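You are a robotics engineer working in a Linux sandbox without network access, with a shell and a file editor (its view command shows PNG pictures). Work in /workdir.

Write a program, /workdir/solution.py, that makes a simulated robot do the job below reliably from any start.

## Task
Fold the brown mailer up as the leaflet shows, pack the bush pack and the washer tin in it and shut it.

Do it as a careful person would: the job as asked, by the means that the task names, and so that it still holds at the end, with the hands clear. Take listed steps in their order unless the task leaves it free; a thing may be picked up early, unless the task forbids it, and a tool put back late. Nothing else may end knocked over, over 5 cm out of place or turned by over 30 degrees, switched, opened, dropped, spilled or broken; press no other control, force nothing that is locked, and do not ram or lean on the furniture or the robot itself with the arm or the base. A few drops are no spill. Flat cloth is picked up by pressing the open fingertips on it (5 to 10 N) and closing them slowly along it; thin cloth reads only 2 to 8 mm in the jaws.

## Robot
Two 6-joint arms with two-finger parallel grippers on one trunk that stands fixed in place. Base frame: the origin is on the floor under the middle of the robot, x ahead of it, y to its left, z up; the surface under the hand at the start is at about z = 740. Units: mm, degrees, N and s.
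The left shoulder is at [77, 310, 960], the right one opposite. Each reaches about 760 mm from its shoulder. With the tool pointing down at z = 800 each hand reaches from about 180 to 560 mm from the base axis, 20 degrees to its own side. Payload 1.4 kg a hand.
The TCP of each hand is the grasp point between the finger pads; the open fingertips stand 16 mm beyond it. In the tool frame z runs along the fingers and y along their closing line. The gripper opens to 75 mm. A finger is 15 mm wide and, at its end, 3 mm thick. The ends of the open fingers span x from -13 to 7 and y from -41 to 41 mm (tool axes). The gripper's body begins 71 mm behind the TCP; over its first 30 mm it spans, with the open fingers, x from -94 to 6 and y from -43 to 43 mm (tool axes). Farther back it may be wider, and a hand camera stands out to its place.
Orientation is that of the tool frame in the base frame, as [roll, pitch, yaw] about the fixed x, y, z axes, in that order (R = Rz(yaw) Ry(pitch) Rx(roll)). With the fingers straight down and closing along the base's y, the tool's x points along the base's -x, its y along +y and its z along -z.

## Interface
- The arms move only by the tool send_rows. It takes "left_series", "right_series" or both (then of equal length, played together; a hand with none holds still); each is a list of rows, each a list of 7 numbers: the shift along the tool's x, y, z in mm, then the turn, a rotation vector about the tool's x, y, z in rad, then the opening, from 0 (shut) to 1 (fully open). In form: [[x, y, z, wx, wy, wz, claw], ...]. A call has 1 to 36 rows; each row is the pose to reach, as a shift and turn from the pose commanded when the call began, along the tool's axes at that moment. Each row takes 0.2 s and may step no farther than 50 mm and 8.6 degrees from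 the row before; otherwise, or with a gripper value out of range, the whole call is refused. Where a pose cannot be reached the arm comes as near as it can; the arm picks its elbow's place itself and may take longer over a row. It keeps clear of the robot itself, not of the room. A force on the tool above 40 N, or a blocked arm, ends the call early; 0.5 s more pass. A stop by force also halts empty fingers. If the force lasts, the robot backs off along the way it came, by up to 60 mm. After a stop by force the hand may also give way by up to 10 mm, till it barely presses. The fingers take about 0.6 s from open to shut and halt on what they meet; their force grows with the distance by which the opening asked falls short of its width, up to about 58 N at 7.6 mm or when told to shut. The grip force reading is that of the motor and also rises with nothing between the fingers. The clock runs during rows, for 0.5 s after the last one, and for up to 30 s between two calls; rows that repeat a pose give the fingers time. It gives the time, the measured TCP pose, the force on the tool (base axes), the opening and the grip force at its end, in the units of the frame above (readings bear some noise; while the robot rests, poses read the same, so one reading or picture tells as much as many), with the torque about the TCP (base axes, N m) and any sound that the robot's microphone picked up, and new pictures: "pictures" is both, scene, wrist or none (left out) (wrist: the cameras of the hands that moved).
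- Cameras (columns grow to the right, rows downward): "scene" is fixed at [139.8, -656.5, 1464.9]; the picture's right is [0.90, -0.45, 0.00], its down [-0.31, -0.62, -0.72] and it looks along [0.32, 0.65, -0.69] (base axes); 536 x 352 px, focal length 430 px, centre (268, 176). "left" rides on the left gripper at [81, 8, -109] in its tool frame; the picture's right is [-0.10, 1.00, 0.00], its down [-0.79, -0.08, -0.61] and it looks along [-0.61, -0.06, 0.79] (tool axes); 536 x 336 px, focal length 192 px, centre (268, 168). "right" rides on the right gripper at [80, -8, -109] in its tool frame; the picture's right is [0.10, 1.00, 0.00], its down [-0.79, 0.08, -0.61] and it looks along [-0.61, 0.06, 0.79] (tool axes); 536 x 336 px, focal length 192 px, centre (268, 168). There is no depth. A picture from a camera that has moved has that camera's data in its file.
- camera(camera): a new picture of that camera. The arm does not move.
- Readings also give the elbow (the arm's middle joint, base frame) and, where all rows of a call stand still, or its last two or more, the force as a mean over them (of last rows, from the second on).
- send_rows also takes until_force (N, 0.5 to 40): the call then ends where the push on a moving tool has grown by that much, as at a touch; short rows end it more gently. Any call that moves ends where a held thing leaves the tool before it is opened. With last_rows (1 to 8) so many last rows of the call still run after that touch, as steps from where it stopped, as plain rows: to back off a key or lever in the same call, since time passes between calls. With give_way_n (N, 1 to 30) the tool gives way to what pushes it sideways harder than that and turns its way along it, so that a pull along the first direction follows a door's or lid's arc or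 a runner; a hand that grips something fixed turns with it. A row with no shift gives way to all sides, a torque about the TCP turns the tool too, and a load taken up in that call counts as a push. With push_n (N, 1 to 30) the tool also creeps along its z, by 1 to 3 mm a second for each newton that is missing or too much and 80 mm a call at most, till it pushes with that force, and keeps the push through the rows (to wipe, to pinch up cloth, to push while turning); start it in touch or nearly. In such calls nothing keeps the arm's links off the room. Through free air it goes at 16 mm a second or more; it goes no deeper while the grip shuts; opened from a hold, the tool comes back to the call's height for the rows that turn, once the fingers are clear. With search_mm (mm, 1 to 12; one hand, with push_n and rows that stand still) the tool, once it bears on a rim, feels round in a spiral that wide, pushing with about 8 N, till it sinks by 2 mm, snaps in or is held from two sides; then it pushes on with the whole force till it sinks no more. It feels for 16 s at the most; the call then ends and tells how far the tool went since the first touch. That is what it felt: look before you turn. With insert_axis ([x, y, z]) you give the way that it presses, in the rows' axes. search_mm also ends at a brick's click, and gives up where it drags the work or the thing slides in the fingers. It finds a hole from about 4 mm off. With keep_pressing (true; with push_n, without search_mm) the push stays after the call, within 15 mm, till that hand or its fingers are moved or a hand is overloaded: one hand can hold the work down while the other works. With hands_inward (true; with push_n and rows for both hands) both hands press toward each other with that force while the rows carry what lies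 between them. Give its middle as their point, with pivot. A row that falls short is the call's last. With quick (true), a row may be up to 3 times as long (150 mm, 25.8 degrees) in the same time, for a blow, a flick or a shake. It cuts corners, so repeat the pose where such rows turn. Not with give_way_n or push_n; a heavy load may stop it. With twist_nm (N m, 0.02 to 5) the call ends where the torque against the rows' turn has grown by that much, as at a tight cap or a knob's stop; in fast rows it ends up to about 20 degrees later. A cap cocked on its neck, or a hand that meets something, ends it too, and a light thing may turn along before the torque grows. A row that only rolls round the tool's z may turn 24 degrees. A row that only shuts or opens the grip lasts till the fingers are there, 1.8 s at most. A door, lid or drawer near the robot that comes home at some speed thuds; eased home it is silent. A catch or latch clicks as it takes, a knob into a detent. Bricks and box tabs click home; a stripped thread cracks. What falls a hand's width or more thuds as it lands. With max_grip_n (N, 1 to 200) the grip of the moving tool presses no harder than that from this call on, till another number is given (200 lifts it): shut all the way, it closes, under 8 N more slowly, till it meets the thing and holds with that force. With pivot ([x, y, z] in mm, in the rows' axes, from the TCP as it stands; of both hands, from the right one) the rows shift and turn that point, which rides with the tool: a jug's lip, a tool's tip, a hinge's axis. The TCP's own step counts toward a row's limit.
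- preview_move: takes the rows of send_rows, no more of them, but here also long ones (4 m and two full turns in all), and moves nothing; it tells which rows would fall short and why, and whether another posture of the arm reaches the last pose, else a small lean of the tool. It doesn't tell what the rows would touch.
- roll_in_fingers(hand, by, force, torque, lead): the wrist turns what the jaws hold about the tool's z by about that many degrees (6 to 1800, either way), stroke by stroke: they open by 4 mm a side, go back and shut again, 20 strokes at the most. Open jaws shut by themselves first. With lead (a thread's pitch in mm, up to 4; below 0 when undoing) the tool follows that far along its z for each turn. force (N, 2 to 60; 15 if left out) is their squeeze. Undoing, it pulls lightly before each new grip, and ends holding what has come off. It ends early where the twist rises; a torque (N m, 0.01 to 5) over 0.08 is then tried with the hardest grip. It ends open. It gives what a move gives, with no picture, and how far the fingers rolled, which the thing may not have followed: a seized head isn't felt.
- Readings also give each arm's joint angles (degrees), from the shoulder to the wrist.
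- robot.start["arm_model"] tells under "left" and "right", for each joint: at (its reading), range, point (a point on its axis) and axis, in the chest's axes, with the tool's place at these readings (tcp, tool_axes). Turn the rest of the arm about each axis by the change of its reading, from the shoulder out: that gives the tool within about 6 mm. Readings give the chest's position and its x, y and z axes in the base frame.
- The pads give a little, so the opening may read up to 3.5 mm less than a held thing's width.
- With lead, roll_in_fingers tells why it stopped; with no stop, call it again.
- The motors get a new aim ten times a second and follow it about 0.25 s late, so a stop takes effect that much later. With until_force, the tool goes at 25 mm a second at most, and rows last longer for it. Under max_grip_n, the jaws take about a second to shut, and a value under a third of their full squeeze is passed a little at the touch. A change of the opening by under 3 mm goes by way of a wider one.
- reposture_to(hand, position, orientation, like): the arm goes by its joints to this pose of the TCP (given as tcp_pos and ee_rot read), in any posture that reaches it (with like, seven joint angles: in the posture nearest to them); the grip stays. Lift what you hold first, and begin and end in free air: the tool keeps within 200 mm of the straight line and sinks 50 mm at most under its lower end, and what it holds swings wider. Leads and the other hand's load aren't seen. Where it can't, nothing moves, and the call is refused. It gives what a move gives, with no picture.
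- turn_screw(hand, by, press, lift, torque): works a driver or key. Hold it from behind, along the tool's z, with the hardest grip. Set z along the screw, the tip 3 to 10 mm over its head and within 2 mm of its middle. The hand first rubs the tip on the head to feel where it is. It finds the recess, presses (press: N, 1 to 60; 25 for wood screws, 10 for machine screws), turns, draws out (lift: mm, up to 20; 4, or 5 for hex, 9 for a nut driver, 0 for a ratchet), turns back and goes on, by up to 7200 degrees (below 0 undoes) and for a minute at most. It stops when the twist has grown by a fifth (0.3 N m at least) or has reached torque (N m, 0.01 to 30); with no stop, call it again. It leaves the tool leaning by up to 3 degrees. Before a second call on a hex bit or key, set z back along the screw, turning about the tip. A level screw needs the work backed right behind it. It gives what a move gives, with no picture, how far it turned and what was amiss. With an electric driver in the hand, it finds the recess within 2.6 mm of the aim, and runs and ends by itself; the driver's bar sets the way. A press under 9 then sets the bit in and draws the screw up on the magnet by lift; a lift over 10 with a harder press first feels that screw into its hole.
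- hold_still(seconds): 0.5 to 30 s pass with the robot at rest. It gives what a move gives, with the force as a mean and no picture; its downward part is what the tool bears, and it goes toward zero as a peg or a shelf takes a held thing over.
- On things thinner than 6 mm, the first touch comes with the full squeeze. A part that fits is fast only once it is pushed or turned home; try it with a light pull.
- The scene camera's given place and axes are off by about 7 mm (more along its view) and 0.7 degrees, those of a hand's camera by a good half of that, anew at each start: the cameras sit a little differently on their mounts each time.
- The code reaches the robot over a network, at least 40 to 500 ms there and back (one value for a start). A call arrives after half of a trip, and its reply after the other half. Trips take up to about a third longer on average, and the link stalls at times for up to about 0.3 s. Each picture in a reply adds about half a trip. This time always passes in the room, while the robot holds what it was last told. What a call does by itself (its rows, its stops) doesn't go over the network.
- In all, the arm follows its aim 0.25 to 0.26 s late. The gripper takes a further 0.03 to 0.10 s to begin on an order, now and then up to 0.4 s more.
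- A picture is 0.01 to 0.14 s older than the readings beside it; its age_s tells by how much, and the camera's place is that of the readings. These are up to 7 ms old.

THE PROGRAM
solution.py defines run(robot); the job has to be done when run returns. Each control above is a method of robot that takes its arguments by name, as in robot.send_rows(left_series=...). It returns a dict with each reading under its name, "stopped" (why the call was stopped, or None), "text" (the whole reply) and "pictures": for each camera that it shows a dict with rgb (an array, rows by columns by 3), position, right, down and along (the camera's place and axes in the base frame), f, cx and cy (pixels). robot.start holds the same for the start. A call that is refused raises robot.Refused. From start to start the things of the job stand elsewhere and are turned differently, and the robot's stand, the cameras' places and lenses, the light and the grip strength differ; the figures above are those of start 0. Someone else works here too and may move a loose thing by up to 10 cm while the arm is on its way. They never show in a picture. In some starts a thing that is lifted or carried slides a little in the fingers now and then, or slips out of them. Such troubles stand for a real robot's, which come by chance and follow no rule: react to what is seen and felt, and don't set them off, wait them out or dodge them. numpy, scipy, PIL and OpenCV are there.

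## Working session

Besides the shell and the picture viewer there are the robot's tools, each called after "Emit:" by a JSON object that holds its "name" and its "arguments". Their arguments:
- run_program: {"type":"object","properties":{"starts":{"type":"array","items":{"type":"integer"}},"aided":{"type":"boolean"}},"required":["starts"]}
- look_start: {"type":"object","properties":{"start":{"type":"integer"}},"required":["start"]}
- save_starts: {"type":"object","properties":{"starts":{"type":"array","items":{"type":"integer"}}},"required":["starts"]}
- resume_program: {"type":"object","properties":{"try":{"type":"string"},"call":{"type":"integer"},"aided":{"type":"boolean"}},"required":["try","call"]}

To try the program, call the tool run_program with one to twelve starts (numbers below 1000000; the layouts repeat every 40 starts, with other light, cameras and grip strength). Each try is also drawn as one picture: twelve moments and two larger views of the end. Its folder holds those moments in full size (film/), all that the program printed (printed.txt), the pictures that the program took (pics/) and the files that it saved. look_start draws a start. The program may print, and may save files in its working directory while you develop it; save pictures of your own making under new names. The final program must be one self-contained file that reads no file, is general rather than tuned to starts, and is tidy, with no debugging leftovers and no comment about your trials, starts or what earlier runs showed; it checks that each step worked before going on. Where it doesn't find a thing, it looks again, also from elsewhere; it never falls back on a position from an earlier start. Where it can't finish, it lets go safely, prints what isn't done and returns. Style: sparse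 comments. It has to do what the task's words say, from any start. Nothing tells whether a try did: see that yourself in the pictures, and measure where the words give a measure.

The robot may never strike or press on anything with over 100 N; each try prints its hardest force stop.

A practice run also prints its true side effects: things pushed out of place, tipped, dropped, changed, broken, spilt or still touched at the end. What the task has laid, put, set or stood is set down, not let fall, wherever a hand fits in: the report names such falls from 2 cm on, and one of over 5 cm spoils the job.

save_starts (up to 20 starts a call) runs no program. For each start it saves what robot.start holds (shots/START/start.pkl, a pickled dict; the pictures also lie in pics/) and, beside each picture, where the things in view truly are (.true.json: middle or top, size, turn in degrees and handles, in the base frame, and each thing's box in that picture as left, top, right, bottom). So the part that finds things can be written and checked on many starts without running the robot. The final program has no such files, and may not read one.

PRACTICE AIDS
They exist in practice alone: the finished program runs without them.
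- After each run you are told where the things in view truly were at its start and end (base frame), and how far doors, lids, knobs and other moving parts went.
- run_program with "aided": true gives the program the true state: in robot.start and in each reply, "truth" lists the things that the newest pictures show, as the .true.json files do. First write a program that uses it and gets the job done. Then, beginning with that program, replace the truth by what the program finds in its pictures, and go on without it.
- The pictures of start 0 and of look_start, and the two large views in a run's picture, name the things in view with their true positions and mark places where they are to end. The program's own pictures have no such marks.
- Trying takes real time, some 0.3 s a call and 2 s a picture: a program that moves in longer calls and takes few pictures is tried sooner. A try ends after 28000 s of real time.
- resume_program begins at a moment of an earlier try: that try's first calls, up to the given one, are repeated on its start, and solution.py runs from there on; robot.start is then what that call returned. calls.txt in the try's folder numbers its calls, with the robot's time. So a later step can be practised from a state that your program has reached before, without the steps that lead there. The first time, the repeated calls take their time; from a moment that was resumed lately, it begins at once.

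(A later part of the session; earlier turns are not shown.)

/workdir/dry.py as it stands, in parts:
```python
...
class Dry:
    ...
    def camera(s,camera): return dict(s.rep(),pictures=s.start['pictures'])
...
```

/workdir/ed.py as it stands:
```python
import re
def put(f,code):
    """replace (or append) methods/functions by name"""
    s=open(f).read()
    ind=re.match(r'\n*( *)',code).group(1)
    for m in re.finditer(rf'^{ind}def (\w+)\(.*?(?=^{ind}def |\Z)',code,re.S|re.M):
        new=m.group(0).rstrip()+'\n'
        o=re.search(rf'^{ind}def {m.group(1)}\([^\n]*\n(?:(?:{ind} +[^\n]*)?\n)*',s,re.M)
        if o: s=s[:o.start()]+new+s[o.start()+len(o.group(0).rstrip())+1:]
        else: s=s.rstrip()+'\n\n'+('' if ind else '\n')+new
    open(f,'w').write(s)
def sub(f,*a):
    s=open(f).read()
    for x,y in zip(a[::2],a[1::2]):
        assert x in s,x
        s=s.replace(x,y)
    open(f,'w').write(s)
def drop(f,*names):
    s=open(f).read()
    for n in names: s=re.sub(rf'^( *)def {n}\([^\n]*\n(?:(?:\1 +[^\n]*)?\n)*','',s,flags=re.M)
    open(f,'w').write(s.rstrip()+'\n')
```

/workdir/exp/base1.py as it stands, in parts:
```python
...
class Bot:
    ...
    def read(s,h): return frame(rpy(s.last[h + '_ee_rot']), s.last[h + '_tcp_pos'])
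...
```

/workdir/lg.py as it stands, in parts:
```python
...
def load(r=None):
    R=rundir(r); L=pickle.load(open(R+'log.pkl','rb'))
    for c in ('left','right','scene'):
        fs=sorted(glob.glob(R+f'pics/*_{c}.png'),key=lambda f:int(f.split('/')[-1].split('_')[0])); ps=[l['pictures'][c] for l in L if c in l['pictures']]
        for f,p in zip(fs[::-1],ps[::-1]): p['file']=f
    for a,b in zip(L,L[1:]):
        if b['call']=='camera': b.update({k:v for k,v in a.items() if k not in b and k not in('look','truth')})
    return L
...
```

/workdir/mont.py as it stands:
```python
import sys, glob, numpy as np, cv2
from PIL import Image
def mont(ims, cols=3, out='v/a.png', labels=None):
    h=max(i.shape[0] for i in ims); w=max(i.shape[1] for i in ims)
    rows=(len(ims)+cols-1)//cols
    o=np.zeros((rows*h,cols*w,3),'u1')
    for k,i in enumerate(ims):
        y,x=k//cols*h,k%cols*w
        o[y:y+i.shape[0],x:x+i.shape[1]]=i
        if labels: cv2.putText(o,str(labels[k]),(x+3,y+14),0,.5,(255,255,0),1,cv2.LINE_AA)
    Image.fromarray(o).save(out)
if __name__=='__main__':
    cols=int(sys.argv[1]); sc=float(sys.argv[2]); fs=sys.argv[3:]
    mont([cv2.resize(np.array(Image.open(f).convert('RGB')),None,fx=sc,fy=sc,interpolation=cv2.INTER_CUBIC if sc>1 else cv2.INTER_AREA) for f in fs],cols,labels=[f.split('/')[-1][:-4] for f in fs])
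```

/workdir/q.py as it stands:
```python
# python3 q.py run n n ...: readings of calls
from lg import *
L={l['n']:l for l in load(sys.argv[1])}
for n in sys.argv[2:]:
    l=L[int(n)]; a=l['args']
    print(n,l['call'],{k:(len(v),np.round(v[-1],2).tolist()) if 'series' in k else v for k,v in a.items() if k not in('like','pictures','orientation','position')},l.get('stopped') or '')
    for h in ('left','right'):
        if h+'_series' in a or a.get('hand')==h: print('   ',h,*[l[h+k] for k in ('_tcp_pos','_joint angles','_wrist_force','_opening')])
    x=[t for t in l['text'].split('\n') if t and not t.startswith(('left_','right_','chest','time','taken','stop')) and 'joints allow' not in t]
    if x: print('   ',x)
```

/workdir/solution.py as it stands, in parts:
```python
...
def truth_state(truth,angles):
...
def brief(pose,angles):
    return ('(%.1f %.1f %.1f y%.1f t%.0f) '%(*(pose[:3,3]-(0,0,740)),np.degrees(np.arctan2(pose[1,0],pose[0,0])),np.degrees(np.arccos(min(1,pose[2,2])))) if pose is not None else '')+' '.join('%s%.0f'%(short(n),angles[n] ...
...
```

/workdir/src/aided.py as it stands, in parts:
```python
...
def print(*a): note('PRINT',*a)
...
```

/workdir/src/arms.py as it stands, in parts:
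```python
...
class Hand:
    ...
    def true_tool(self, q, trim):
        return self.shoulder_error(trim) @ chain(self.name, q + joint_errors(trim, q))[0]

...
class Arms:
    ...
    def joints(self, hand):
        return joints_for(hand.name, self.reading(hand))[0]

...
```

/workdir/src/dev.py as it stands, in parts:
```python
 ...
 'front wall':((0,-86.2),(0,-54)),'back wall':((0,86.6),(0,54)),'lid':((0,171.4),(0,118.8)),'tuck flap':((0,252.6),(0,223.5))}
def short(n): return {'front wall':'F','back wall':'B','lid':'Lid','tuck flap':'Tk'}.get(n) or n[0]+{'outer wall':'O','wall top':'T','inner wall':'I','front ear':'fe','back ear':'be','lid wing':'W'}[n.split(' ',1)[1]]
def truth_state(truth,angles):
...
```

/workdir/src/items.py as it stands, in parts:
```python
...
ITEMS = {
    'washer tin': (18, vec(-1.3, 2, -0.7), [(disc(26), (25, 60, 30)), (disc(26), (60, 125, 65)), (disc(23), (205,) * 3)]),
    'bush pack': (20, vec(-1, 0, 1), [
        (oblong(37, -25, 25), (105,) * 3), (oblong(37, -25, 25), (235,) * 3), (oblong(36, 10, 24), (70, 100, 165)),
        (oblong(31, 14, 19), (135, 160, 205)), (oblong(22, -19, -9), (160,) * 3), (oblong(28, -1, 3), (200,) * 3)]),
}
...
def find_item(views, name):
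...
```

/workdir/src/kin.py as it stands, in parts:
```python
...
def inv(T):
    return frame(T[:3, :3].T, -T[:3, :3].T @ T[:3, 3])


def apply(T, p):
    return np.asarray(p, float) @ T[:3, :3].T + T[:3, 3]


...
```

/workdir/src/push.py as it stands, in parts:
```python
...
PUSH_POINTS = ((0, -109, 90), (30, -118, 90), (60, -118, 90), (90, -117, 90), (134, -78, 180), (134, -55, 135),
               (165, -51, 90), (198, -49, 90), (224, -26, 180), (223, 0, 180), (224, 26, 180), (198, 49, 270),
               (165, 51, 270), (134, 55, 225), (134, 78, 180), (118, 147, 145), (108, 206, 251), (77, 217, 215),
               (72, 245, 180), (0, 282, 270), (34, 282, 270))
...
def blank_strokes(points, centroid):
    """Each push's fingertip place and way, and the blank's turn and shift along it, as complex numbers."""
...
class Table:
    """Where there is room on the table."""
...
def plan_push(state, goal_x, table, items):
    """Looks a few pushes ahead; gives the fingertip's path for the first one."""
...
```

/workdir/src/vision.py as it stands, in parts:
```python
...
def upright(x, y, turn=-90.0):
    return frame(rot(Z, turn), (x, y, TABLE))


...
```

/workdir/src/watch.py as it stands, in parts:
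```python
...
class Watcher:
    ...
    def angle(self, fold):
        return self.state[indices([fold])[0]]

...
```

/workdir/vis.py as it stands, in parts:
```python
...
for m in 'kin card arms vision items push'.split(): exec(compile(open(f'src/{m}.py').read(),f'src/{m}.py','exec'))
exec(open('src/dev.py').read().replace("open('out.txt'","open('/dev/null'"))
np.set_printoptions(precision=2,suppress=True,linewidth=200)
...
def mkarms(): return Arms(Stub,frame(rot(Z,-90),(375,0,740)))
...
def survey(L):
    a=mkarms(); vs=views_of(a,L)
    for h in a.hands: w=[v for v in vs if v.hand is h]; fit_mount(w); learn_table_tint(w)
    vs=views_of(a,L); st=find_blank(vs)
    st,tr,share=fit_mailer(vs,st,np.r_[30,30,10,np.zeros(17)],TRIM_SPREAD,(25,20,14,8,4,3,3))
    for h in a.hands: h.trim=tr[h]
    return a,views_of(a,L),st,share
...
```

```bash
cd /workdir; python3 - <<'E'
from ed import *
sub('src/dev.py',"{'front wall':'F',","{'base':'Ba','front wall':'F',")
E
ls runs | tail -5; cut -c1-200 runs/059_start64/out.txt | head -20; echo; cut -c1-200 runs/059_start41/out.txt | head -24; echo; cut -c1-160 runs/059_start50/out.txt | head -60; cat vis.py sim.py lg.py
```

```text
058_start28
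059_start41
059_start47
059_start50
059_start64
== get_ready() @ 0 t 0
-- find the blank
33 calib 0.99  | err [520,5,-232]
36 look 0.99 (521.8 9.6 -0.2 y128.6 t0)  | err [-1,6,0]
41 look 0.97 (521.8 9.5 -0.3 y128.6 t0)  | err [-1,5,-1]
  ! 47 heard: thud
50 look 0.00 (167.1 60.9 -555.3 y37.4 t120)  | err [364,549,91]
81 look 0.00  | err [518,6,-232]
PRINT While trying to bring the blank in front of the robot: the mailer is not clearly seen
84 look 0.01 (167.1 60.9 -555.3 y37.4 t120)  | err [364,549,91]
115 look 0.00  | err [518,6,-232]
PRINT While trying to bring the blank in front of the robot: the mailer is not clearly seen
118 look 0.00 (167.1 60.9 -555.3 y37.4 t120)  | err [364,549,91]
149 look 0.00  | err [518,6,-232]
PRINT While trying to bring the blank in front of the robot: the mailer is not clearly seen
152 look 0.01 (167.1 59.9 -555.3 y37.4 t120)  | err [364,549,91]
183 look 0.00  | err [518,6,-232]
PRINT While trying to bring the blank in front of the robot: the mailer is not clearly seen
186 look 0.01 (167.1 59.9 -555.3 y37.4 t120)  | err [364,549,91]
217 look 0.00  | err [518,6,-232]

== get_ready() @ 0 t 0
-- find the blank
33 calib 0.95  | err [280,-108,-134]
37 bush pack [220,126,260] [222,126,750,-102,0]
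40 bush pack [220,126,260] [222,126,750,-102,0]
  ! 41 left hand out of reach, approached as far as the arm can: row 5 (row 5: the arm would meet the robot's body; short by 6.0 mm and 0
PRINT While trying to move the bush pack out of the way: the bush pack is not in the jaws
47 bush pack [216,128,258] [222,126,750,-102,0]
51 bush pack [220,128,260] [222,126,750,-102,0]
54 bush pack [220,126,260] [222,126,750,-102,0]
  ! 55 left hand out of reach, approached as far as the arm can: row 5 (row 5: the arm would meet the robot's body; short by 5.0 mm and 0
PRINT While trying to move the bush pack out of the way: the bush pack is not in the jaws
61 bush pack [216,128,258] [222,126,750,-102,0]
65 bush pack [218,126,258] [222,126,750,-102,0]
68 bush pack [220,126,258] [222,126,750,-102,0]
  ! 69 left hand out of reach, approached as far as the arm can: row 5 (row 5: the arm would meet the robot's body; short by 10.0 mm and 
PRINT While trying to move the bush pack out of the way: the bush pack is not in the jaws
  ! 71 left hand out of reach, approached as far as the arm can: row 8 (row 8: joint 4 at its end (1 is at the shoulder); short by 12.0 m
75 bush pack [216,128,258] [222,126,750,-102,0]
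79 bush pack [220,128,260] [222,126,750,-102,0]
82 bush pack [220,126,260] [222,126,750,-102,0]
  ! 83 left hand out of reach, approached as far as the arm can: row 5 (row 5: the arm would meet the robot's body; short by 7.0 mm and 0
PRINT While trying to move the bush pack out of the way: the bush pack is not in the jaws
89 bush pack [216,128,258] [222,126,750,-102,0]

== get_ready() @ 0 t 0
-- find the blank
33 calib 0.99  | err [476,-145,-226]
37 bush pack [308,150,126] [318,158,750,127,0]
40 bush pack [310,150,126] [318,158,750,127,0]
45 bush pack [500,292,182] [502,307,750,-179,0]
49 look 0.98 (489.8 -132.6 -0.1 y135.2 t0)  | err [1,21,-1]
54 look 0.98 (489.7 -132.6 -0.2 y135.3 t0)  | err [0,21,-1]
63 look 1.00 (425.0 -12.0 0.1 y-177.0 t0)  | err [13,12,-2]
68 look 0.85 (425.2 -12.6 0.2 y-177.4 t0)  | err [13,10,-1]
77 look 1.00 (305.2 71.6 0.2 y-155.0 t0)  | err [12,4,-1]
82 look 0.88 (305.0 71.5 0.1 y-155.0 t0)  | err [13,4,-1]
90 look 0.99 (314.1 78.8 0.0 y-144.8 t0)  | err [13,3,-1]
95 look 0.85 (314.4 78.7 0.1 y-144.6 t0)  | err [14,4,-1]
104 look 0.99 (392.9 63.4 0.1 y-102.0 t0)  | err [13,-6,-1]
109 look 0.88 (393.0 63.2 0.2 y-101.9 t0)  | err [12,-7,-1]
117 look 1.00 (371.9 54.2 -0.0 y-90.8 t0)  | err [12,-9,-1]
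122 look 0.99 (371.9 54.2 -0.0 y-90.8 t0)  | err [11,-9,-1]
130 look 0.99 (378.3 16.8 0.3 y-89.1 t0)  | err [12,-11,-1]
-- see the blank from close by
218 calib 0.96  | err [372,4,-91]
== raise_walls() @ 219 t 310
-- lift the back wall
222 look 0.98 (378.3 16.8 0.3 y-89.1 t0)  | err [12,-6,-2]
226 look 0.94 (378.2 16.6 0.2 y-89.1 t0)  | err [13,-6,-2]
Traceback (most recent call last):
  File "solution.py", line 1583, in run
    j.peeking=step[0]=='+'; note('==',step,'@',r.n,'t',round(j.arms.reply['time_s'])); eval('j.'+step.lstrip('+'),dict(globals(),j=j,L=j.left,R=j.right))
                                                                                       ~~~~^^^^^^^^^^^^^^^^^^^^^^^^^^^^^^^^^^^^^^^^^^^^^^^^^^^^^^^^^^^^^^
  File "<string>", line 1, in <module>
  File "solution.py", line 1457, in raise_walls
    self.work('lift the back wall', lambda: self.inspect('back wall', 'base').sum() > 8,
    ~~~~~~~~~^^^^^^^^^^^^^^^^^^^^^^^^^^^^^^^^^^^^^^^^^^^^^^^^^^^^^^^^^^^^^^^^^^^^^^^^^^^
  File "solution.py", line 1431, in work
    self.achieve(what, done, attempt, tries)
    ~~~~~~~~~~~~^^^^^^^^^^^^^^^^^^^^^^^^^^^^
  File "solution.py", line 1561, in achieve
    return super().achieve(what,*a)
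           ~~~~~~~~~~~~~~~^^^^^^^^^
  File "solution.py", line 926, in achieve
    if done():
       ~~~~^^
  File "solution.py", line 1457, in <lambda>
    self.work('lift the back wall', lambda: self.inspect('back wall', 'base').sum() > 8,
                                            ~~~~~~~~~~~~^^^^^^^^^^^^^^^^^^^^^
  File "solution.py", line 893, in inspect
    self.look(*self.hands, changed=folds)
    ~~~~~~~~~^^^^^^^^^^^^^^^^^^^^^^^^^^^^
  File "solution.py", line 1552, in look
    finally: s.report('look %.2f'%SHARE[-1]); s.arms.robot.log[-1]['look']=dict(before=before,after=s.state.copy(),k=k,hands=[h.name for h in hands],cal={h.name
             ~~~~~~~~^^^^^^^^^^^^^^^^^^^^^^^
  File "solution.py", line 1548, in report
    note(s.arms.robot.n,tag,brief(pose,an),'| err',d,*['%s=%.0f'%(short(n),s.angle(n)) for n in FOLDS if abs(s.angle(n)-s.known.get(n,0))>4])
                                                                  ~~~~~^^^
  File "solution.py", line 1501, in short
    def short(n): return {'front wall':'F','back wall':'B','lid':'Lid','tuck flap':'Tk'}.get(n) or n[0]+{'outer wall':'O','wall top':'T','inner wall':'I','front
                                                                                                                                                                
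IndexError: list index out of range
from lg import *
import time
for m in 'kin card arms vision items push'.split(): exec(compile(open(f'src/{m}.py').read(),f'src/{m}.py','exec'))
exec(open('src/dev.py').read().replace("open('out.txt'","open('/dev/null'"))
np.set_printoptions(precision=2,suppress=True,linewidth=200)
class Stub: start=None
Arms.picture=lambda s,h:s.reply['pictures'][h.name]
def mkarms(): return Arms(Stub,frame(rot(Z,-90),(375,0,740)))
def views_of(a,ls,hs=HANDS):
    o=[]
    for l in ls:
        for h in a.hands:
            if h.name in l['pictures'] and h.name in hs:
                p=l['pictures'][h.name]
                if 'rgb' not in p: p['rgb']=rgb(p)
                a.reply=l; o.append(View(a,h)); o[-1].n=l['n']
    return o
def draw(v,state=None,reach=3,scale=1):
    im=v.rgb.astype('u1').copy(); im[np.isnan(v.tint)]//=2; im[np.isnan(v.tint),2]+=60
    if state is not None:
        F=frames_of(state); e=v.eye(); panel,rim,found,normal,_=v.card_edges(e,F,reach)
        m=v.silhouette(e,F); im[(m-cv2.erode(m,np.ones((2,2))))>0]=(255,0,0)
        for u in found: cv2.circle(im,tuple(np.round(u).astype(int)),0,(0,255,0))
    return cv2.resize(im,None,fx=scale,fy=scale,interpolation=cv2.INTER_AREA)
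def true_state(L):
    tr=[t for l in L for t in l.get('truth') or []]; P,an=truth_state(tr,dict.fromkeys(PANELS,0))
    return np.r_[P[:2,3],np.degrees(np.arctan2(P[1,0],P[0,0])),[an.get(k,0) for k in FOLDS]]
def survey(L):
    a=mkarms(); vs=views_of(a,L)
    for h in a.hands: w=[v for v in vs if v.hand is h]; fit_mount(w); learn_table_tint(w)
    vs=views_of(a,L); st=find_blank(vs)
    st,tr,share=fit_mailer(vs,st,np.r_[30,30,10,np.zeros(17)],TRIM_SPREAD,(25,20,14,8,4,3,3))
    for h in a.hands: h.trim=tr[h]
    return a,views_of(a,L),st,share
def at(run,*ns):
    L=load(run); a=mkarms(); lk=[l['look'] for l in L if 'look' in l and l['n']<=max(ns)+3][-1]
    for h in a.hands: h.trim,h.mount,h.table_tint=lk['cal'][h.name]
    fix=lambda s:np.r_[s[:3],0,s[6:]] if len(s)==22 else s
    return views_of(a,[l for l in L if l['n'] in ns]),fix(lk['before']),fix(lk['after'])
# kinematic rehearsal with true places: clearances against card, leaflet, fixture, trunk, other arm
import sys,des,pickle
from des import *
from dry import Dry,rpy
from lay import layout
ns={}; exec(compile(''.join(open(f'src/{m}.py').read() for m in 'kin card arms vision items push watch move fold'.split()),'x','exec'),ns); ns['STIFFNESS'][:]=1e9; ns['USUAL_TRIM'][:]=0
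FOLDS=ns['FOLDS']
def boxd(P,B): return np.linalg.norm(np.maximum(0,np.maximum(B.min(0)-P,P-B.max(0))),axis=1)
class Chk(Dry):
    on=True; skip=()
    def test(s,Q):
        if not s.on: return
        j=s.j; key=(j.state.tobytes(),s.skip)
        if getattr(s,'ck',0)!=key: s.ck=key; s.card=card(dict(zip(FOLDS,j.state[3:])),s.skip,j.pose)
        for h in Q:
            o=[k for k in HANDS if k!=h][0]; qo=Q.get(o,joints_for(o,s.T[o])[0])
            P=np.vstack(cloud(h,Q[h],s.g[h]*75)); d=P[:,2]-740; w=np.full(len(P),'table',object)
            for t,n in [(boxd(P,PLATE)-8+100*(LAB==10),'trunk'),(boxd(apply(inv(frame(rot(Y,-63),(j.leaflet_x,0,740))),P),box((0,297),(-260,260),(-100,0))),'leaflet')]+[(boxd(P,B),'fixture') for B in s.fix]:
                w[t<d]=n; d=np.minimum(d,t)
            key=(o,qo.tobytes(),s.g[o])
            if getattr(s,'key',0)!=key: s.key=key; s.tree=(cKDTree(np.vstack(cloud(o,qo,s.g[o]*75))),np.array(['@'+n for n in NAMES])[LAB])
            for T,l in [s.card,s.tree]:
                e,i=T.query(P,distance_upper_bound=20); k=e<d; w[k]=l[i[k]]; d=np.minimum(d,e)
            for n,M in (('fin',FIN),('body',BODY)):
                i=np.flatnonzero(M)[d[M].argmin()]; s.w[h[0]+n]=min(s.w.get(h[0]+n,(99,)),(int(round(d[i])),NAMES[LAB[i]]+'/'+w[i],s.i))
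            m=min((Q[h]-JOINT_LO).min(),(JOINT_HI-Q[h]).min(),(Q[h][2]-24)/2); s.w[h[0]+'joint']=min(s.w.get(h[0]+'joint',(99,)),(int(m),str(Q[h].round().astype(int).tolist()).replace(' ',''),s.i))
    def tell(s,name,n):
        x=[f'{k[0]}:{v[1]} {v[0]}@{v[2]}' for k,v in s.w.items() if v[0]<dict(fin=4,body=12,joint=4)[k[1:]]]
        f=sys._getframe()
        while f.f_code.co_name in ('tell','send_rows','reposture_to','play','jump','look','locate','views','linger','approach','park','rest','bear_down'): f=f.f_back
        if x: print('  ',f.f_code.co_name,f.f_lineno-f.f_code.co_firstlineno,name,n,' | '.join(x))
        return s.rep()
    def rep(s): return dict(super().rep(),**{h+'_opening':s.g[h]*75 or (50 if 'take' in (sys._getframe(5).f_code.co_name,) else 2.5) for h in HANDS} if len(__import__('traceback').extract_stack())>5 else {})
    def reposture_to(s,hand,position,orientation,like=None):
        a=joints_for(hand,s.T[hand])[0]; s.T[hand]=frame(rpy(orientation),position); b=joints_for(hand,s.T[hand])[0]; s.w={}
        for s.i in range(1,9): s.test({hand:a+(b-a)*s.i/8})
        return s.tell('jump',8)
    def send_rows(s,**k):
        rows={h:k[h+'_series'] for h in HANDS if h+'_series' in k}; T0=dict(s.T); s.w={}
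        for s.i in range(len(next(iter(rows.values())))):
            for h in rows: r=rows[h][s.i]; s.T[h]=T0[h]@frame(expm(r[3:6]),r[:3]); s.g[h]=r[6]
            s.test({h:joints_for(h,s.T[h])[0] for h in rows})
        return s.tell('rows',s.i+1)
class Sim(ns['Job']):
    def __init__(s,n):
        s.d=d=Chk(n); d.j=s; super().__init__(d); T=layout(n); P=lambda n:vec(*T[n][0]['centre'][:2],T[n][0]['yaw'])
        s.state=np.r_[P('brown mailer'),np.zeros(17)]; s.true={n:P(n) for n in ns['ITEMS']}; s.places=dict(s.true)
        fx,fy=P('nipple holder')[:2] if 'nipple holder' in T else (np.clip(round((max(s.state[0]+85,ns['footprint'](s.pose)[:,0].max()-150)-40)/50)*50+40,390,590),max(380,s.true['bush pack'][1]+110))
        s.leaflet_x=fx+165; bare=ns['grid'](np.arange(fx-274+50,850,8),np.arange(-380,fy-75,8)).reshape(-1,3)[:,:2]; s.table=__import__('types').SimpleNamespace(bare=bare[(bare[:,0]<fx+130)|(abs(bare[:,1])>280)],near=fx-274,far=fx+165,right=-640,left=fy-38)
        d.fix=[box((fx-135,fx+75),(fy-38,900),(700,762)),box((fx-65,fx+65),(fy-16,900),(700,790)),box((fx-80,fx+80),(fy+45,900),(700,850))]
        s.choose_bench(294,372)
        for h in sorted(s.hands,key=lambda h:-abs(s.arms.reading(h)[1,3])): s.arms.jump(h)
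    def look(s,*h,**k): s.play()
    def views(s,*h): s.play(); return []
    def calibrate(s,*a): pass
    def locate(s,n,*h): s.play(); s.places[n]=s.true[n]; return s.true[n]
    def grasp(s,h,n):
        a,l=super().grasp(h,n); sk=round((np.degrees(np.arctan2(a[1,0],a[0,0]))-s.true[n][2])%180-90)*('pack' in n)
        if sk or l!=dict(front=27,out=0): print(n[:4],sk,*l.values(),end='; ')
        return a,l
    def take(s,h,n):
        super().take(h,n)
        if s.aim is not None: s.true[n]=vec(*s.aim,0)
    aim=None
    def set_aside(s,h,n,spot): s.aim=spot; s.said+=[n[:4],spot.astype(int).tolist()]; super().set_aside(h,n,spot); s.aim=None
    def push_blank(s,x): super().push_blank(x); s.state[:3]=x,0,-90
    def go(s,step,skip='',on=True,**k):
        s.K=getattr(s,'K',{})|k; an=A(**s.K); s.state[3:]=[an[n] for n in FOLDS]; s.d.skip=tuple(skip.split()); s.d.on=on
        eval('j.'+step,dict(ns,j=s,L=s.left,R=s.right)); s.play()
if __name__=='__main__':
    for n in map(int,sys.argv[1:]):
        j=Sim(n); j.said=[]
        try:
            j.lay_out(12)
            for name,h in zip(ns['ITEMS'],(j.right,j.left)):
                if name[:4] not in j.said: j.take(h,name); j.park(h.to(z=110))
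        except Exception as e: print(repr(e))
        print('^',n,end=' ')
import glob,pickle,sys,numpy as np,cv2
from mont import mont
def rundir(r=None):
    if r is None: return sorted(glob.glob('runs/*/'))[-1]
    a,_,b=str(r).partition('s'); return glob.glob('runs/%03d_start%s/'%(int(a),b or '*'))[0]
def load(r=None):
    R=rundir(r); L=pickle.load(open(R+'log.pkl','rb'))
    for c in ('left','right','scene'):
        fs=sorted(glob.glob(R+f'pics/*_{c}.png'),key=lambda f:int(f.split('/')[-1].split('_')[0])); ps=[l['pictures'][c] for l in L if c in l['pictures']]
        for f,p in zip(fs[::-1],ps[::-1]): p['file']=f
    for a,b in zip(L,L[1:]):
        if b['call']=='camera': b.update({k:v for k,v in a.items() if k not in b and k not in('look','truth')})
    return L
def rgb(p): return cv2.imread(p['file'])[...,::-1].copy()
if __name__=='__main__':
    c,s,*ns=sys.argv[1:]; L=None; ims=[]; lab=[]
    for n in ns:
        if ':' in n or L is None:
            r,_,n=n.rpartition(':'); L={l['n']:l for l in load(r or None)}
        cam=n.lstrip('0123456789')
        for k,p in L[int(n.rstrip('lrs'))]['pictures'].items():
            if not cam or k[0] in cam: ims.append(cv2.resize(rgb(p)[:336],None,fx=float(s),fy=float(s),interpolation=cv2.INTER_AREA)); lab.append(n)
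    mont(ims,int(c),labels=lab)
```

```bash
cd /workdir; python3 q.py 59s64 37 38 42 43 44 45 46 47 | cut -c1-220; python3 - <<'E'
from vis import *
L=load('59s64')
a,vs,st,sh=survey([l for l in L if l['n']<=33 and l['n']>0])
pl={n:find_item(vs,n) for n in ITEMS}
t=Table(vs,upright(*st[:3]),pl.values()); print(st[:3],pl,{k:v for k,v in vars(t).items() if k!='bare'})
print(plan_push(st,min(372,t.far-294),t,[complex(*p[:2]) for p in pl.values()]).round())
E
ls runs/059_start64/film | head -20; ls runs/059_start64
```

```text
37 reposture_to {'hand': 'left'} 
    left [595.3, 137.5, 836.5] [27.6, 66.6, 0.0, 41.8, 59.0, 112.7, -77.0] [-7.7, 4.7, 1.0] 74.9
38 send_rows {'left_series': (1, [-6.77, -5.57, 17.99, -0.0, -0.0, -0.0, 0.0])} 
    left [593.3, 137.5, 812.3] [27.7, 67.7, 0.0, 45.2, 55.0, 113.0, -77.0] [5.3, -2.8, -0.8] 0.0
42 send_rows {'left_series': (3, [-16.73, -13.92, 44.52, -0.0, -0.0, -0.0, 0.0])} 
    left [595.5, 136.7, 767.1] [27.7, 71.9, 0.0, 47.4, 48.1, 113.0, -76.9] [-2.8, 1.7, 1.7] 0.0
43 send_rows {'left_series': (36, [-52.79, -126.97, -57.78, 0.0, -0.01, -0.0, 0.0]), 'push_n': 3, 'insert_axis': [-0.3270177103016737, -0.2947263681091228, 0.8978840599377272]} 
    left [470.9, 109.3, 757.8] [40.3, 52.7, 0.0, 92.5, 24.2, 121.4, -65.0] [5.5, -1.6, 6.1] 0.0
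44 send_rows {'left_series': (11, [-55.11, -64.82, -40.88, -0.0, -0.01, -0.0, 0.0]), 'push_n': 3, 'insert_axis': [-0.3270177103016737, -0.2947263681091228, 0.8978840599377272]} 
    left [383.5, 68.0, 759.1] [52.8, 49.3, 0.0, 98.7, 29.9, 122.2, -51.1] [4.0, 0.5, 6.5] 0.0
45 send_rows {'left_series': (4, [-11.57, -14.05, -8.72, -0.0, -0.0, -0.0, 0.0]), 'push_n': 3, 'insert_axis': [-0.3270177103016737, -0.2947263681091228, 0.8978840599377272]} 
    left [365.6, 58.7, 758.9] [55.7, 49.2, 0.0, 98.8, 31.8, 122.1, -47.9] [3.9, 2.7, 7.3] 0.0
46 send_rows {'left_series': (5, [36.4, 36.01, -58.45, 0.0, 0.0, 0.0, 0.0])} 
    left [367.8, 62.5, 816.9] [53.0, 39.5, 0.0, 97.2, 42.2, 116.0, -49.9] [0.3, -0.4, -2.6] 0.0
47 reposture_to {'hand': 'left'} 
    left [331.7, 308.7, 973.4] [-8.4, 11.4, 0.0, 94.7, 76.5, 76.9, -9.0] [2.5, 0.3, 0.0] 0.0
    ['heard: thud']
[ 519.69    4.98 -231.96] {'washer tin': array([ 618., -252.,    0.]), 'bush pack': array([534. , 314. , 118.5])} {'far': np.float64(780.1681970623268), 'near': np.float64(316.0), 'right': np.float64(-452.0), 'left': np.float64(380.0)}
[[601. 138.]
 [573. 128.]
 [566. 128.]
 [558. 128.]
 [549. 128.]
 [537. 127.]
 [523. 125.]
 [506. 123.]
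 [486. 119.]
 [462. 112.]
 [433. 101.]
 [402.  85.]
 [372.  66.]]
00_0s.png
01_26s.png
02_71s.png
03_96s.png
04_138s.png
05_173s.png
06_247s.png
07_305s.png
08_424s.png
09_529s.png
10_696s.png
11_732s.png
calls.txt
film
film.png
log.pkl
out.txt
pics
printed.txt
snaps.pkl
solution.py
```

```bash
cd /workdir; python3 - <<'E'
from mont import mont
import cv2,glob
fs=sorted(glob.glob('runs/059_start64/film/*'))
mont([cv2.resize(cv2.imread(f)[...,::-1],(536,352)) for f in fs[:3]],3)
from vis import *
L=load('59s64')
a,vs,st,sh=survey([l for l in L if l['n']<=33 and l['n']>0])
pl={n:find_item(vs,n) for n in ITEMS}
tip,way,tu,sh=blank_strokes(PUSH_POINTS,54.5j)
turn,shift=np.exp(1j*np.radians(st[2])),complex(*st[:2])
p=turn*(tu*tip+sh)+shift
k=abs(p[:,-1]-(372+66j)).argmin(); print(tip[k],way[k]); print(np.round(turn*(tu[k]*54.5j+sh[k])+shift),np.degrees(np.angle(turn*tu[k])).round())
E
```

```text
[58.86-123.89j] [0.19+0.98j]
[477. -29.j 473. -31.j 469. -33.j 465. -35.j 460. -38.j 454. -42.j 448. -47.j 440. -53.j 431. -61.j 421. -72.j 410. -85.j 398.-103.j 389.-121.j] [128. 129. 131. 132. 134. 136. 138. 141. 145. 149. 154. 161. 167.]
```

View /workdir/v/a.png

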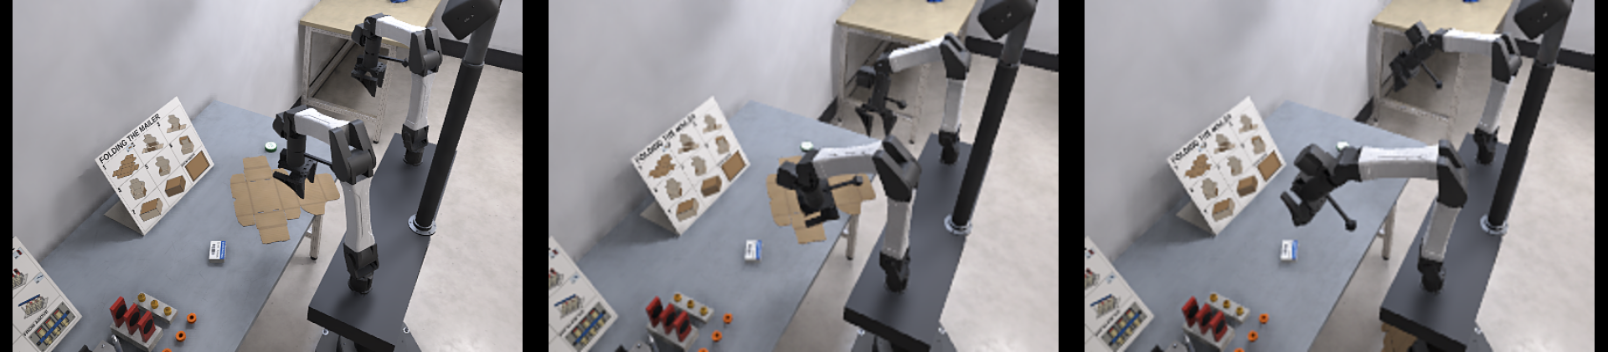

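```bash
cd /workdir; cat > peek.py <<'E'
src=''.join(open(f'src/{m}.py').read() for m in 'kin card dev'.split())+'''
def run(robot):
    t=[]
    for c in ('left','right','scene'): t+=robot.camera(camera=c)['truth']
    print(brief(*truth_state(t,{})))
'''
open('solution.py','w').write(src)
E
python3 peek.py; sed -n 43,48p runs/059_start64/calls.txt | cut -c1-100
```

```text
43 53.2 s send_rows
44 55.9 s send_rows
45 57.4 s send_rows
46 59.1 s send_rows
47 60.7 s reposture_to
48 61.8 s hold_still
```

Emit:
{"name": "resume_program", "arguments": {"try": "059_start64", "call": 43, "aided": true}}

```text
start 64: the program ran to its end; ended at 54 s after 3 calls; force stops 0; side effects: mailer front is still touched; picture: runs/060_start64/film.png
truly, at the start (base frame, mm): brown mailer middle [522.0, 10.0, 741.0], turned 129.0 degrees; bush pack middle [535.0, 319.0, 750.0], turned 118.0 degrees; brown mailer inside top [519.0, 7.0, 743.0], turned 129.0 degrees; washer tin middle [624.0, -246.0, 749.0], turned 139.0 degrees; brown mailer right back ear middle [387.0, 41.0, 741.0], turned to 0.0 degrees (shut 90.0, open 0.0); brown mailer right inner wall middle [402.0, 160.0, 741.0], turned to 0.0 degrees (shut 90.0, open 0.0); brown mailer right wall top middle [424.0, 132.0, 741.0], turned to 0.0 degrees (shut 90.0, open 0.0); brown mailer right lid wing middle [325.0, -19.0, 741.0], turned to 0.0 degrees (shut 90.0, open 0.0); brown mailer right outer wall middle [446.0, 104.0, 741.0], turned to -0.0 degrees (shut 90.0, open 0.0); brown mailer back wall middle [454.0, -45.0, 741.0], turned to -0.0 degrees (shut 90.0, open 0.0); brown mailer right front ear middle [520.0, 148.0, 741.0], turned to -0.0 degrees (shut 90.0, open 0.0); brown mailer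 lid middle [388.0, -97.0, 741.0], turned to -0.0 degrees (shut 90.0, open 0.0); brown mailer tuck flap middle [324.0, -148.0, 741.0], turned to -0.0 degrees (shut 90.0, open 0.0); brown mailer front wall middle [589.0, 63.0, 741.0], turned to 0.0 degrees (shut 90.0, open 0.0); brown mailer left lid wing middle [451.0, -176.0, 741.0], turned to 0.0 degrees (shut 90.0, open 0.0); brown mailer left back ear middle [523.0, -129.0, 741.0], turned to 0.0 degrees (shut 90.0, open 0.0)
truly, at the end (base frame, mm): brown mailer middle [437.0, -14.0, 742.0], turned 136.0 degrees; bush pack middle [535.0, 319.0, 750.0], turned 118.0 degrees; brown mailer inside top [434.0, -17.0, 743.0], turned 136.0 degrees; washer tin middle [624.0, -246.0, 749.0], turned 139.0 degrees; brown mailer right front ear middle [417.0, 122.0, 742.0], turned to 0.1 degrees (shut 90.0, open 0.0); brown mailer front wall middle [496.0, 48.0, 742.0], turned to -0.3 degrees (shut 90.0, open 0.0); brown mailer right outer wall middle [349.0, 69.0, 742.0], turned to -0.1 degrees (shut 90.0, open 0.0); brown mailer right wall top middle [323.0, 94.0, 742.0], turned to 0.0 degrees (shut 90.0, open 0.0); brown mailer left front ear middle [574.0, -28.0, 742.0], turned to -0.0 degrees (shut 90.0, open 0.0); brown mailer right inner wall middle [298.0, 118.0, 742.0], turned to 0.0 degrees (shut 90.0, open 0.0); brown mailer right back ear middle [300.0, -1.0, 742.0], turned to 0.0 degrees (shut 90.0, open 0.0); brown mailer back wall middle [377.0, -77.0, 742.0], turned to 0.0 degrees (shut 90.0, open 0.0); brown mailer left outer wall middle [525.0, -98.0, 742.0], turned to 0.0 degrees (shut 90.0, open 0.0); brown mailer left wall top middle [551.0, -123.0, 742.0], turned to -0.0 degrees (shut 90.0, open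 0.0); brown mailer left lid wing middle [392.0, -208.0, 742.0], turned to 0.1 degrees (shut 90.0, open 0.0); brown mailer tuck flap middle [263.0, -197.0, 741.0], turned to 0.0 degrees (shut 90.0, open 0.0)
truly, parts that move: brown mailer right back ear turns from 90 (shut) to 0 (open) degrees: 0 at the start, 0 to 0 on the way, 0 at the end; brown mailer right inner wall turns from 90 (shut) to 0 (open) degrees: 0 at the start, 0 to 0 on the way, 0 at the end; brown mailer right wall top turns from 90 (shut) to 0 (open) degrees: 0 at the start, 0 to 0 on the way, 0 at the end; brown mailer right lid wing turns from 90 (shut) to 0 (open) degrees: 0 at the start, 0 to 0 on the way, 0 at the end; brown mailer right outer wall turns from 90 (shut) to 0 (open) degrees: -0 at the start, -0.1 to -0 on the way, -0.1 at the end; brown mailer back wall turns from 90 (shut) to 0 (open) degrees: -0 at the start, -0 to -0 on the way, 0 at the end; brown mailer right front ear turns from 90 (shut) to 0 (open) degrees: -0 at the start, -0 to 0.1 on the way, 0.1 at the end; brown mailer lid turns from 90 (shut) to 0 (open) degrees: -0 at the start, -0 to -0 on the way, -0 at the end
(437.0 -14.4 0.4 y136.4 t0)
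```

Emit:
{"name": "resume_program", "arguments": {"try": "059_start64", "call": 44, "aided": true}}

```text
start 64: the program ran to its end; ended at 56 s after 3 calls; force stops 0; side effects: mailer front is still touched; picture: runs/061_start64/film.png
truly, at the start (base frame, mm): brown mailer middle [522.0, 10.0, 741.0], turned 129.0 degrees; bush pack middle [535.0, 319.0, 750.0], turned 118.0 degrees; brown mailer inside top [519.0, 7.0, 743.0], turned 129.0 degrees; washer tin middle [624.0, -246.0, 749.0], turned 139.0 degrees; brown mailer right back ear middle [387.0, 41.0, 741.0], turned to 0.0 degrees (shut 90.0, open 0.0); brown mailer right inner wall middle [402.0, 160.0, 741.0], turned to 0.0 degrees (shut 90.0, open 0.0); brown mailer right wall top middle [424.0, 132.0, 741.0], turned to 0.0 degrees (shut 90.0, open 0.0); brown mailer right lid wing middle [325.0, -19.0, 741.0], turned to 0.0 degrees (shut 90.0, open 0.0); brown mailer right outer wall middle [446.0, 104.0, 741.0], turned to -0.0 degrees (shut 90.0, open 0.0); brown mailer back wall middle [454.0, -45.0, 741.0], turned to -0.0 degrees (shut 90.0, open 0.0); brown mailer right front ear middle [520.0, 148.0, 741.0], turned to -0.0 degrees (shut 90.0, open 0.0); brown mailer lid middle [388.0, -97.0, 741.0], turned to -0.0 degrees (shut 90.0, open 0.0); brown mailer tuck flap middle [324.0, -148.0, 741.0], turned to -0.0 degrees (shut 90.0, open 0.0); brown mailer front wall middle [589.0, 63.0, 741.0], turned to 0.0 degrees (shut 90.0, open 0.0); brown mailer left lid wing middle [451.0, -176.0, 741.0], turned to 0.0 degrees (shut 90.0, open 0.0); brown mailer left back ear middle [523.0, -129.0, 741.0], turned to 0.0 degrees (shut 90.0, open 0.0)
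truly, at the end (base frame, mm): brown mailer middle [358.0, -57.0, 742.0], turned 141.0 degrees; bush pack middle [535.0, 319.0, 750.0], turned 118.0 degrees; brown mailer inside top [356.0, -60.0, 743.0], turned 141.0 degrees; washer tin middle [624.0, -246.0, 749.0], turned 139.0 degrees; brown mailer right front ear middle [328.0, 78.0, 742.0], turned to 0.1 degrees (shut 90.0, open 0.0); brown mailer front wall middle [413.0, 9.0, 742.0], turned to -0.3 degrees (shut 90.0, open 0.0); brown mailer right outer wall middle [265.0, 20.0, 741.0], turned to -0.4 degrees (shut 90.0, open 0.0); brown mailer right wall top middle [237.0, 42.0, 741.0], turned to -0.0 degrees (shut 90.0, open 0.0); brown mailer left front ear middle [496.0, -61.0, 742.0], turned to -0.0 degrees (shut 90.0, open 0.0); brown mailer right inner wall middle [210.0, 65.0, 741.0], turned to 0.0 degrees (shut 90.0, open 0.0); brown mailer right back ear middle [220.0, -54.0, 742.0], turned to 0.0 degrees (shut 90.0, open 0.0); brown mailer back wall middle [303.0, -124.0, 742.0], turned to 0.0 degrees (shut 90.0, open 0.0); brown mailer left outer wall middle [452.0, -134.0, 742.0], turned to -0.0 degrees (shut 90.0, open 0.0); brown mailer left lid wing middle [327.0, -254.0, 742.0], turned to 0.2 degrees (shut 90.0, open 0.0); brown mailer left wall top middle [479.0, -157.0, 742.0], turned to 0.0 degrees (shut 90.0, open 0.0); brown mailer left back ear middle [388.0, -192.0, 742.0], turned to 0.1 degrees (shut 90.0, open 0.0)
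truly, parts that move: brown mailer right back ear turns from 90 (shut) to 0 (open) degrees: 0 at the start, 0 to 0 on the way, 0 at the end; brown mailer right inner wall turns from 90 (shut) to 0 (open) degrees: 0 at the start, 0 to 0 on the way, 0 at the end; brown mailer right wall top turns from 90 (shut) to 0 (open) degrees: 0 at the start, 0 to 0 on the way, -0 at the end; brown mailer right lid wing turns from 90 (shut) to 0 (open) degrees: 0 at the start, 0 to 0 on the way, 0 at the end; brown mailer right outer wall turns from 90 (shut) to 0 (open) degrees: -0 at the start, -0.4 to -0 on the way, -0.4 at the end; brown mailer back wall turns from 90 (shut) to 0 (open) degrees: -0 at the start, -0 to -0 on the way, 0 at the end; brown mailer right front ear turns from 90 (shut) to 0 (open) degrees: -0 at the start, -0 to 0.1 on the way, 0.1 at the end; brown mailer lid turns from 90 (shut) to 0 (open) degrees: -0 at the start, -0 to -0 on the way, -0 at the end
(358.2 -57.3 0.4 y140.5 t0)
```

```bash
cd /workdir; cat > pu.py <<'E'
# pushes: actual turn vs. the sticking model along the finger's real path
from vis import *
import sys
for run in sys.argv[1:]:
    L=load(run); a=mkarms(); lk=None; seq=[]
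    for i,l in enumerate(L):
        if l['args'].get('push_n'): seq.append(i)
        if 'look' in l:
            if seq and lk:
                h=a.left if 'left_series' in L[seq[0]]['args'] else a.right; h.trim=lk['cal'][h.name][0]
                P=[]
                for k in [seq[0]-1]+seq:
                    a.reply=L[k]; T=h.true_tool(a.joints(h),h.trim); P.append(apply(T,(0,0,16)))
                s0,s1=lk['after'],l['look']['after']
                e=apply(inv(upright(*s1[:3])),P[-1]); b=apply(inv(upright(*s0[:3])),P[0])
                r=complex(*e[:2])-54.5j; th=np.radians(s0[2]); p0=complex(*s0[:2])+np.exp(1j*th)*complex(*e[:2]); pts=[p0]+[complex(*p[:2]) for p in P[1:]]
                for u,v in zip(pts,pts[1:]):
                    for _ in range(30): th+=((r*np.exp(1j*th)).conjugate()*(v-u)/30).imag/(133**2+abs(r)**2)
                print(run,seq[0],h.name[0],'from',b[:2].round(),'end',e.round(),'len %.0f'%abs(pts[-1]-p0),'turn %.0f model %.0f'%(s1[2]-s0[2],np.degrees(th)-s0[2]),'tool z,y in blank',(upright(*s0[:3])[:3,:3].T@T[:3,2])[:2].round(1),(upright(*s0[:3])[:3,:3].T@T[:3,1])[:2].round(1), [round(p[2]-740,1) for p in P[1:]])
            lk=l['look']; seq=[]
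E
python3 pu.py 59s47 59s50 59s64 52s28 2>&1 | sed 's/np.float64//g' | cut -c1-200
```

```text
59s47 43 r from [158.  69.] end [136.  66.   4.] len 119 turn -19 model -20 tool z,y in blank [-0.2  0.2] [-1.   0.2] [(4.1), (4.0)]
59s47 56 l from [-167.   78.] end [-160.   57.   -0.] len 30 turn 6 model 6 tool z,y in blank [-0.3  0.2] [-1.  -0.2] [(-0.7), (-0.3)]
59s50 56 r from [-149.   79.] end [-142.   57.    5.] len 212 turn 47 model 43 tool z,y in blank [-0.3 -0.2] [ 0.7 -0.7] [(4.5), (4.7), (5.2)]
59s50 70 r from [-149.   78.] end [-137.   55.    6.] len 179 turn 23 model 37 tool z,y in blank [-0.2 -0.3] [1.  0.1] [(4.9), (5.1), (5.6)]
59s50 84 r from [101. 239.] end [ 80. 250.   3.] len 57 turn 10 model 11 tool z,y in blank [0.1 0.3] [-0.4 -0.9] [(2.9), (2.6)]
59s50 97 r from [138. 125.] end [115. 142.   5.] len 207 turn 43 model 45 tool z,y in blank [0.1 0.3] [ 0.9 -0.4] [(5.7), (5.0), (4.5)]
59s50 111 l from [-197.   76.] end [-198.   58.    3.] len 59 turn 11 model 12 tool z,y in blank [-0.3  0.2] [-0.9 -0.3] [(3.6), (3.3)]
59s50 124 l from [-249.   -5.] end [-226.   -1.    4.] len 39 turn 1 model 2 tool z,y in blank [-0.  -0.2] [-1. -0.] [(4.2), (4.0)]
59s64 43 l from [  55. -145.] end [139.  79.   2.] len 0 turn 0 model 0 tool z,y in blank [-0.  -0.5] [-0.8 -0.5] [(0.7), (2.1), (1.9)]
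52s28 20 r from [-153.   73.] end [-138.   60.    1.] len 189 turn 32 model 37 tool z,y in blank [-0.2 -0. ] [0.7 0.7] [(0.5), (0.2), (0.6)]
52s28 34 r from [-158.   77.] end [-171.   59.    2.] len 180 turn 35 model 37 tool z,y in blank [-0.4  0. ] [ 0. -1.] [(2.1), (2.0), (2.4)]
52s28 48 r from [103. 227.] end [ 33. 213.   5.] len 169 turn 26 model 35 tool z,y in blank [-0.3  0.2] [-0.5 -0.8] [(6.0), (5.2), (4.8)]
52s28 62 l from [-192.   77.] end [-202.   51.   -0.] len 86 turn 16 model 17 tool z,y in blank [-0.2  0.4] [-0.9 -0.5] [(-0.8), (-0.3)]
52s28 75 r from [143. 136.] end [123. 148.  10.] len 48 turn 10 model 10 tool z,y in blank [0.3 0.1] [-0.9 -0.2] [(0.3), (10.1)]
52s28 88 r from [142. 135.] end [120. 155.  12.] len 23 turn 4 model 5 tool z,y in blank [0.  0.1] [-1.  -0.1] [(0.2), (12.3)]
```

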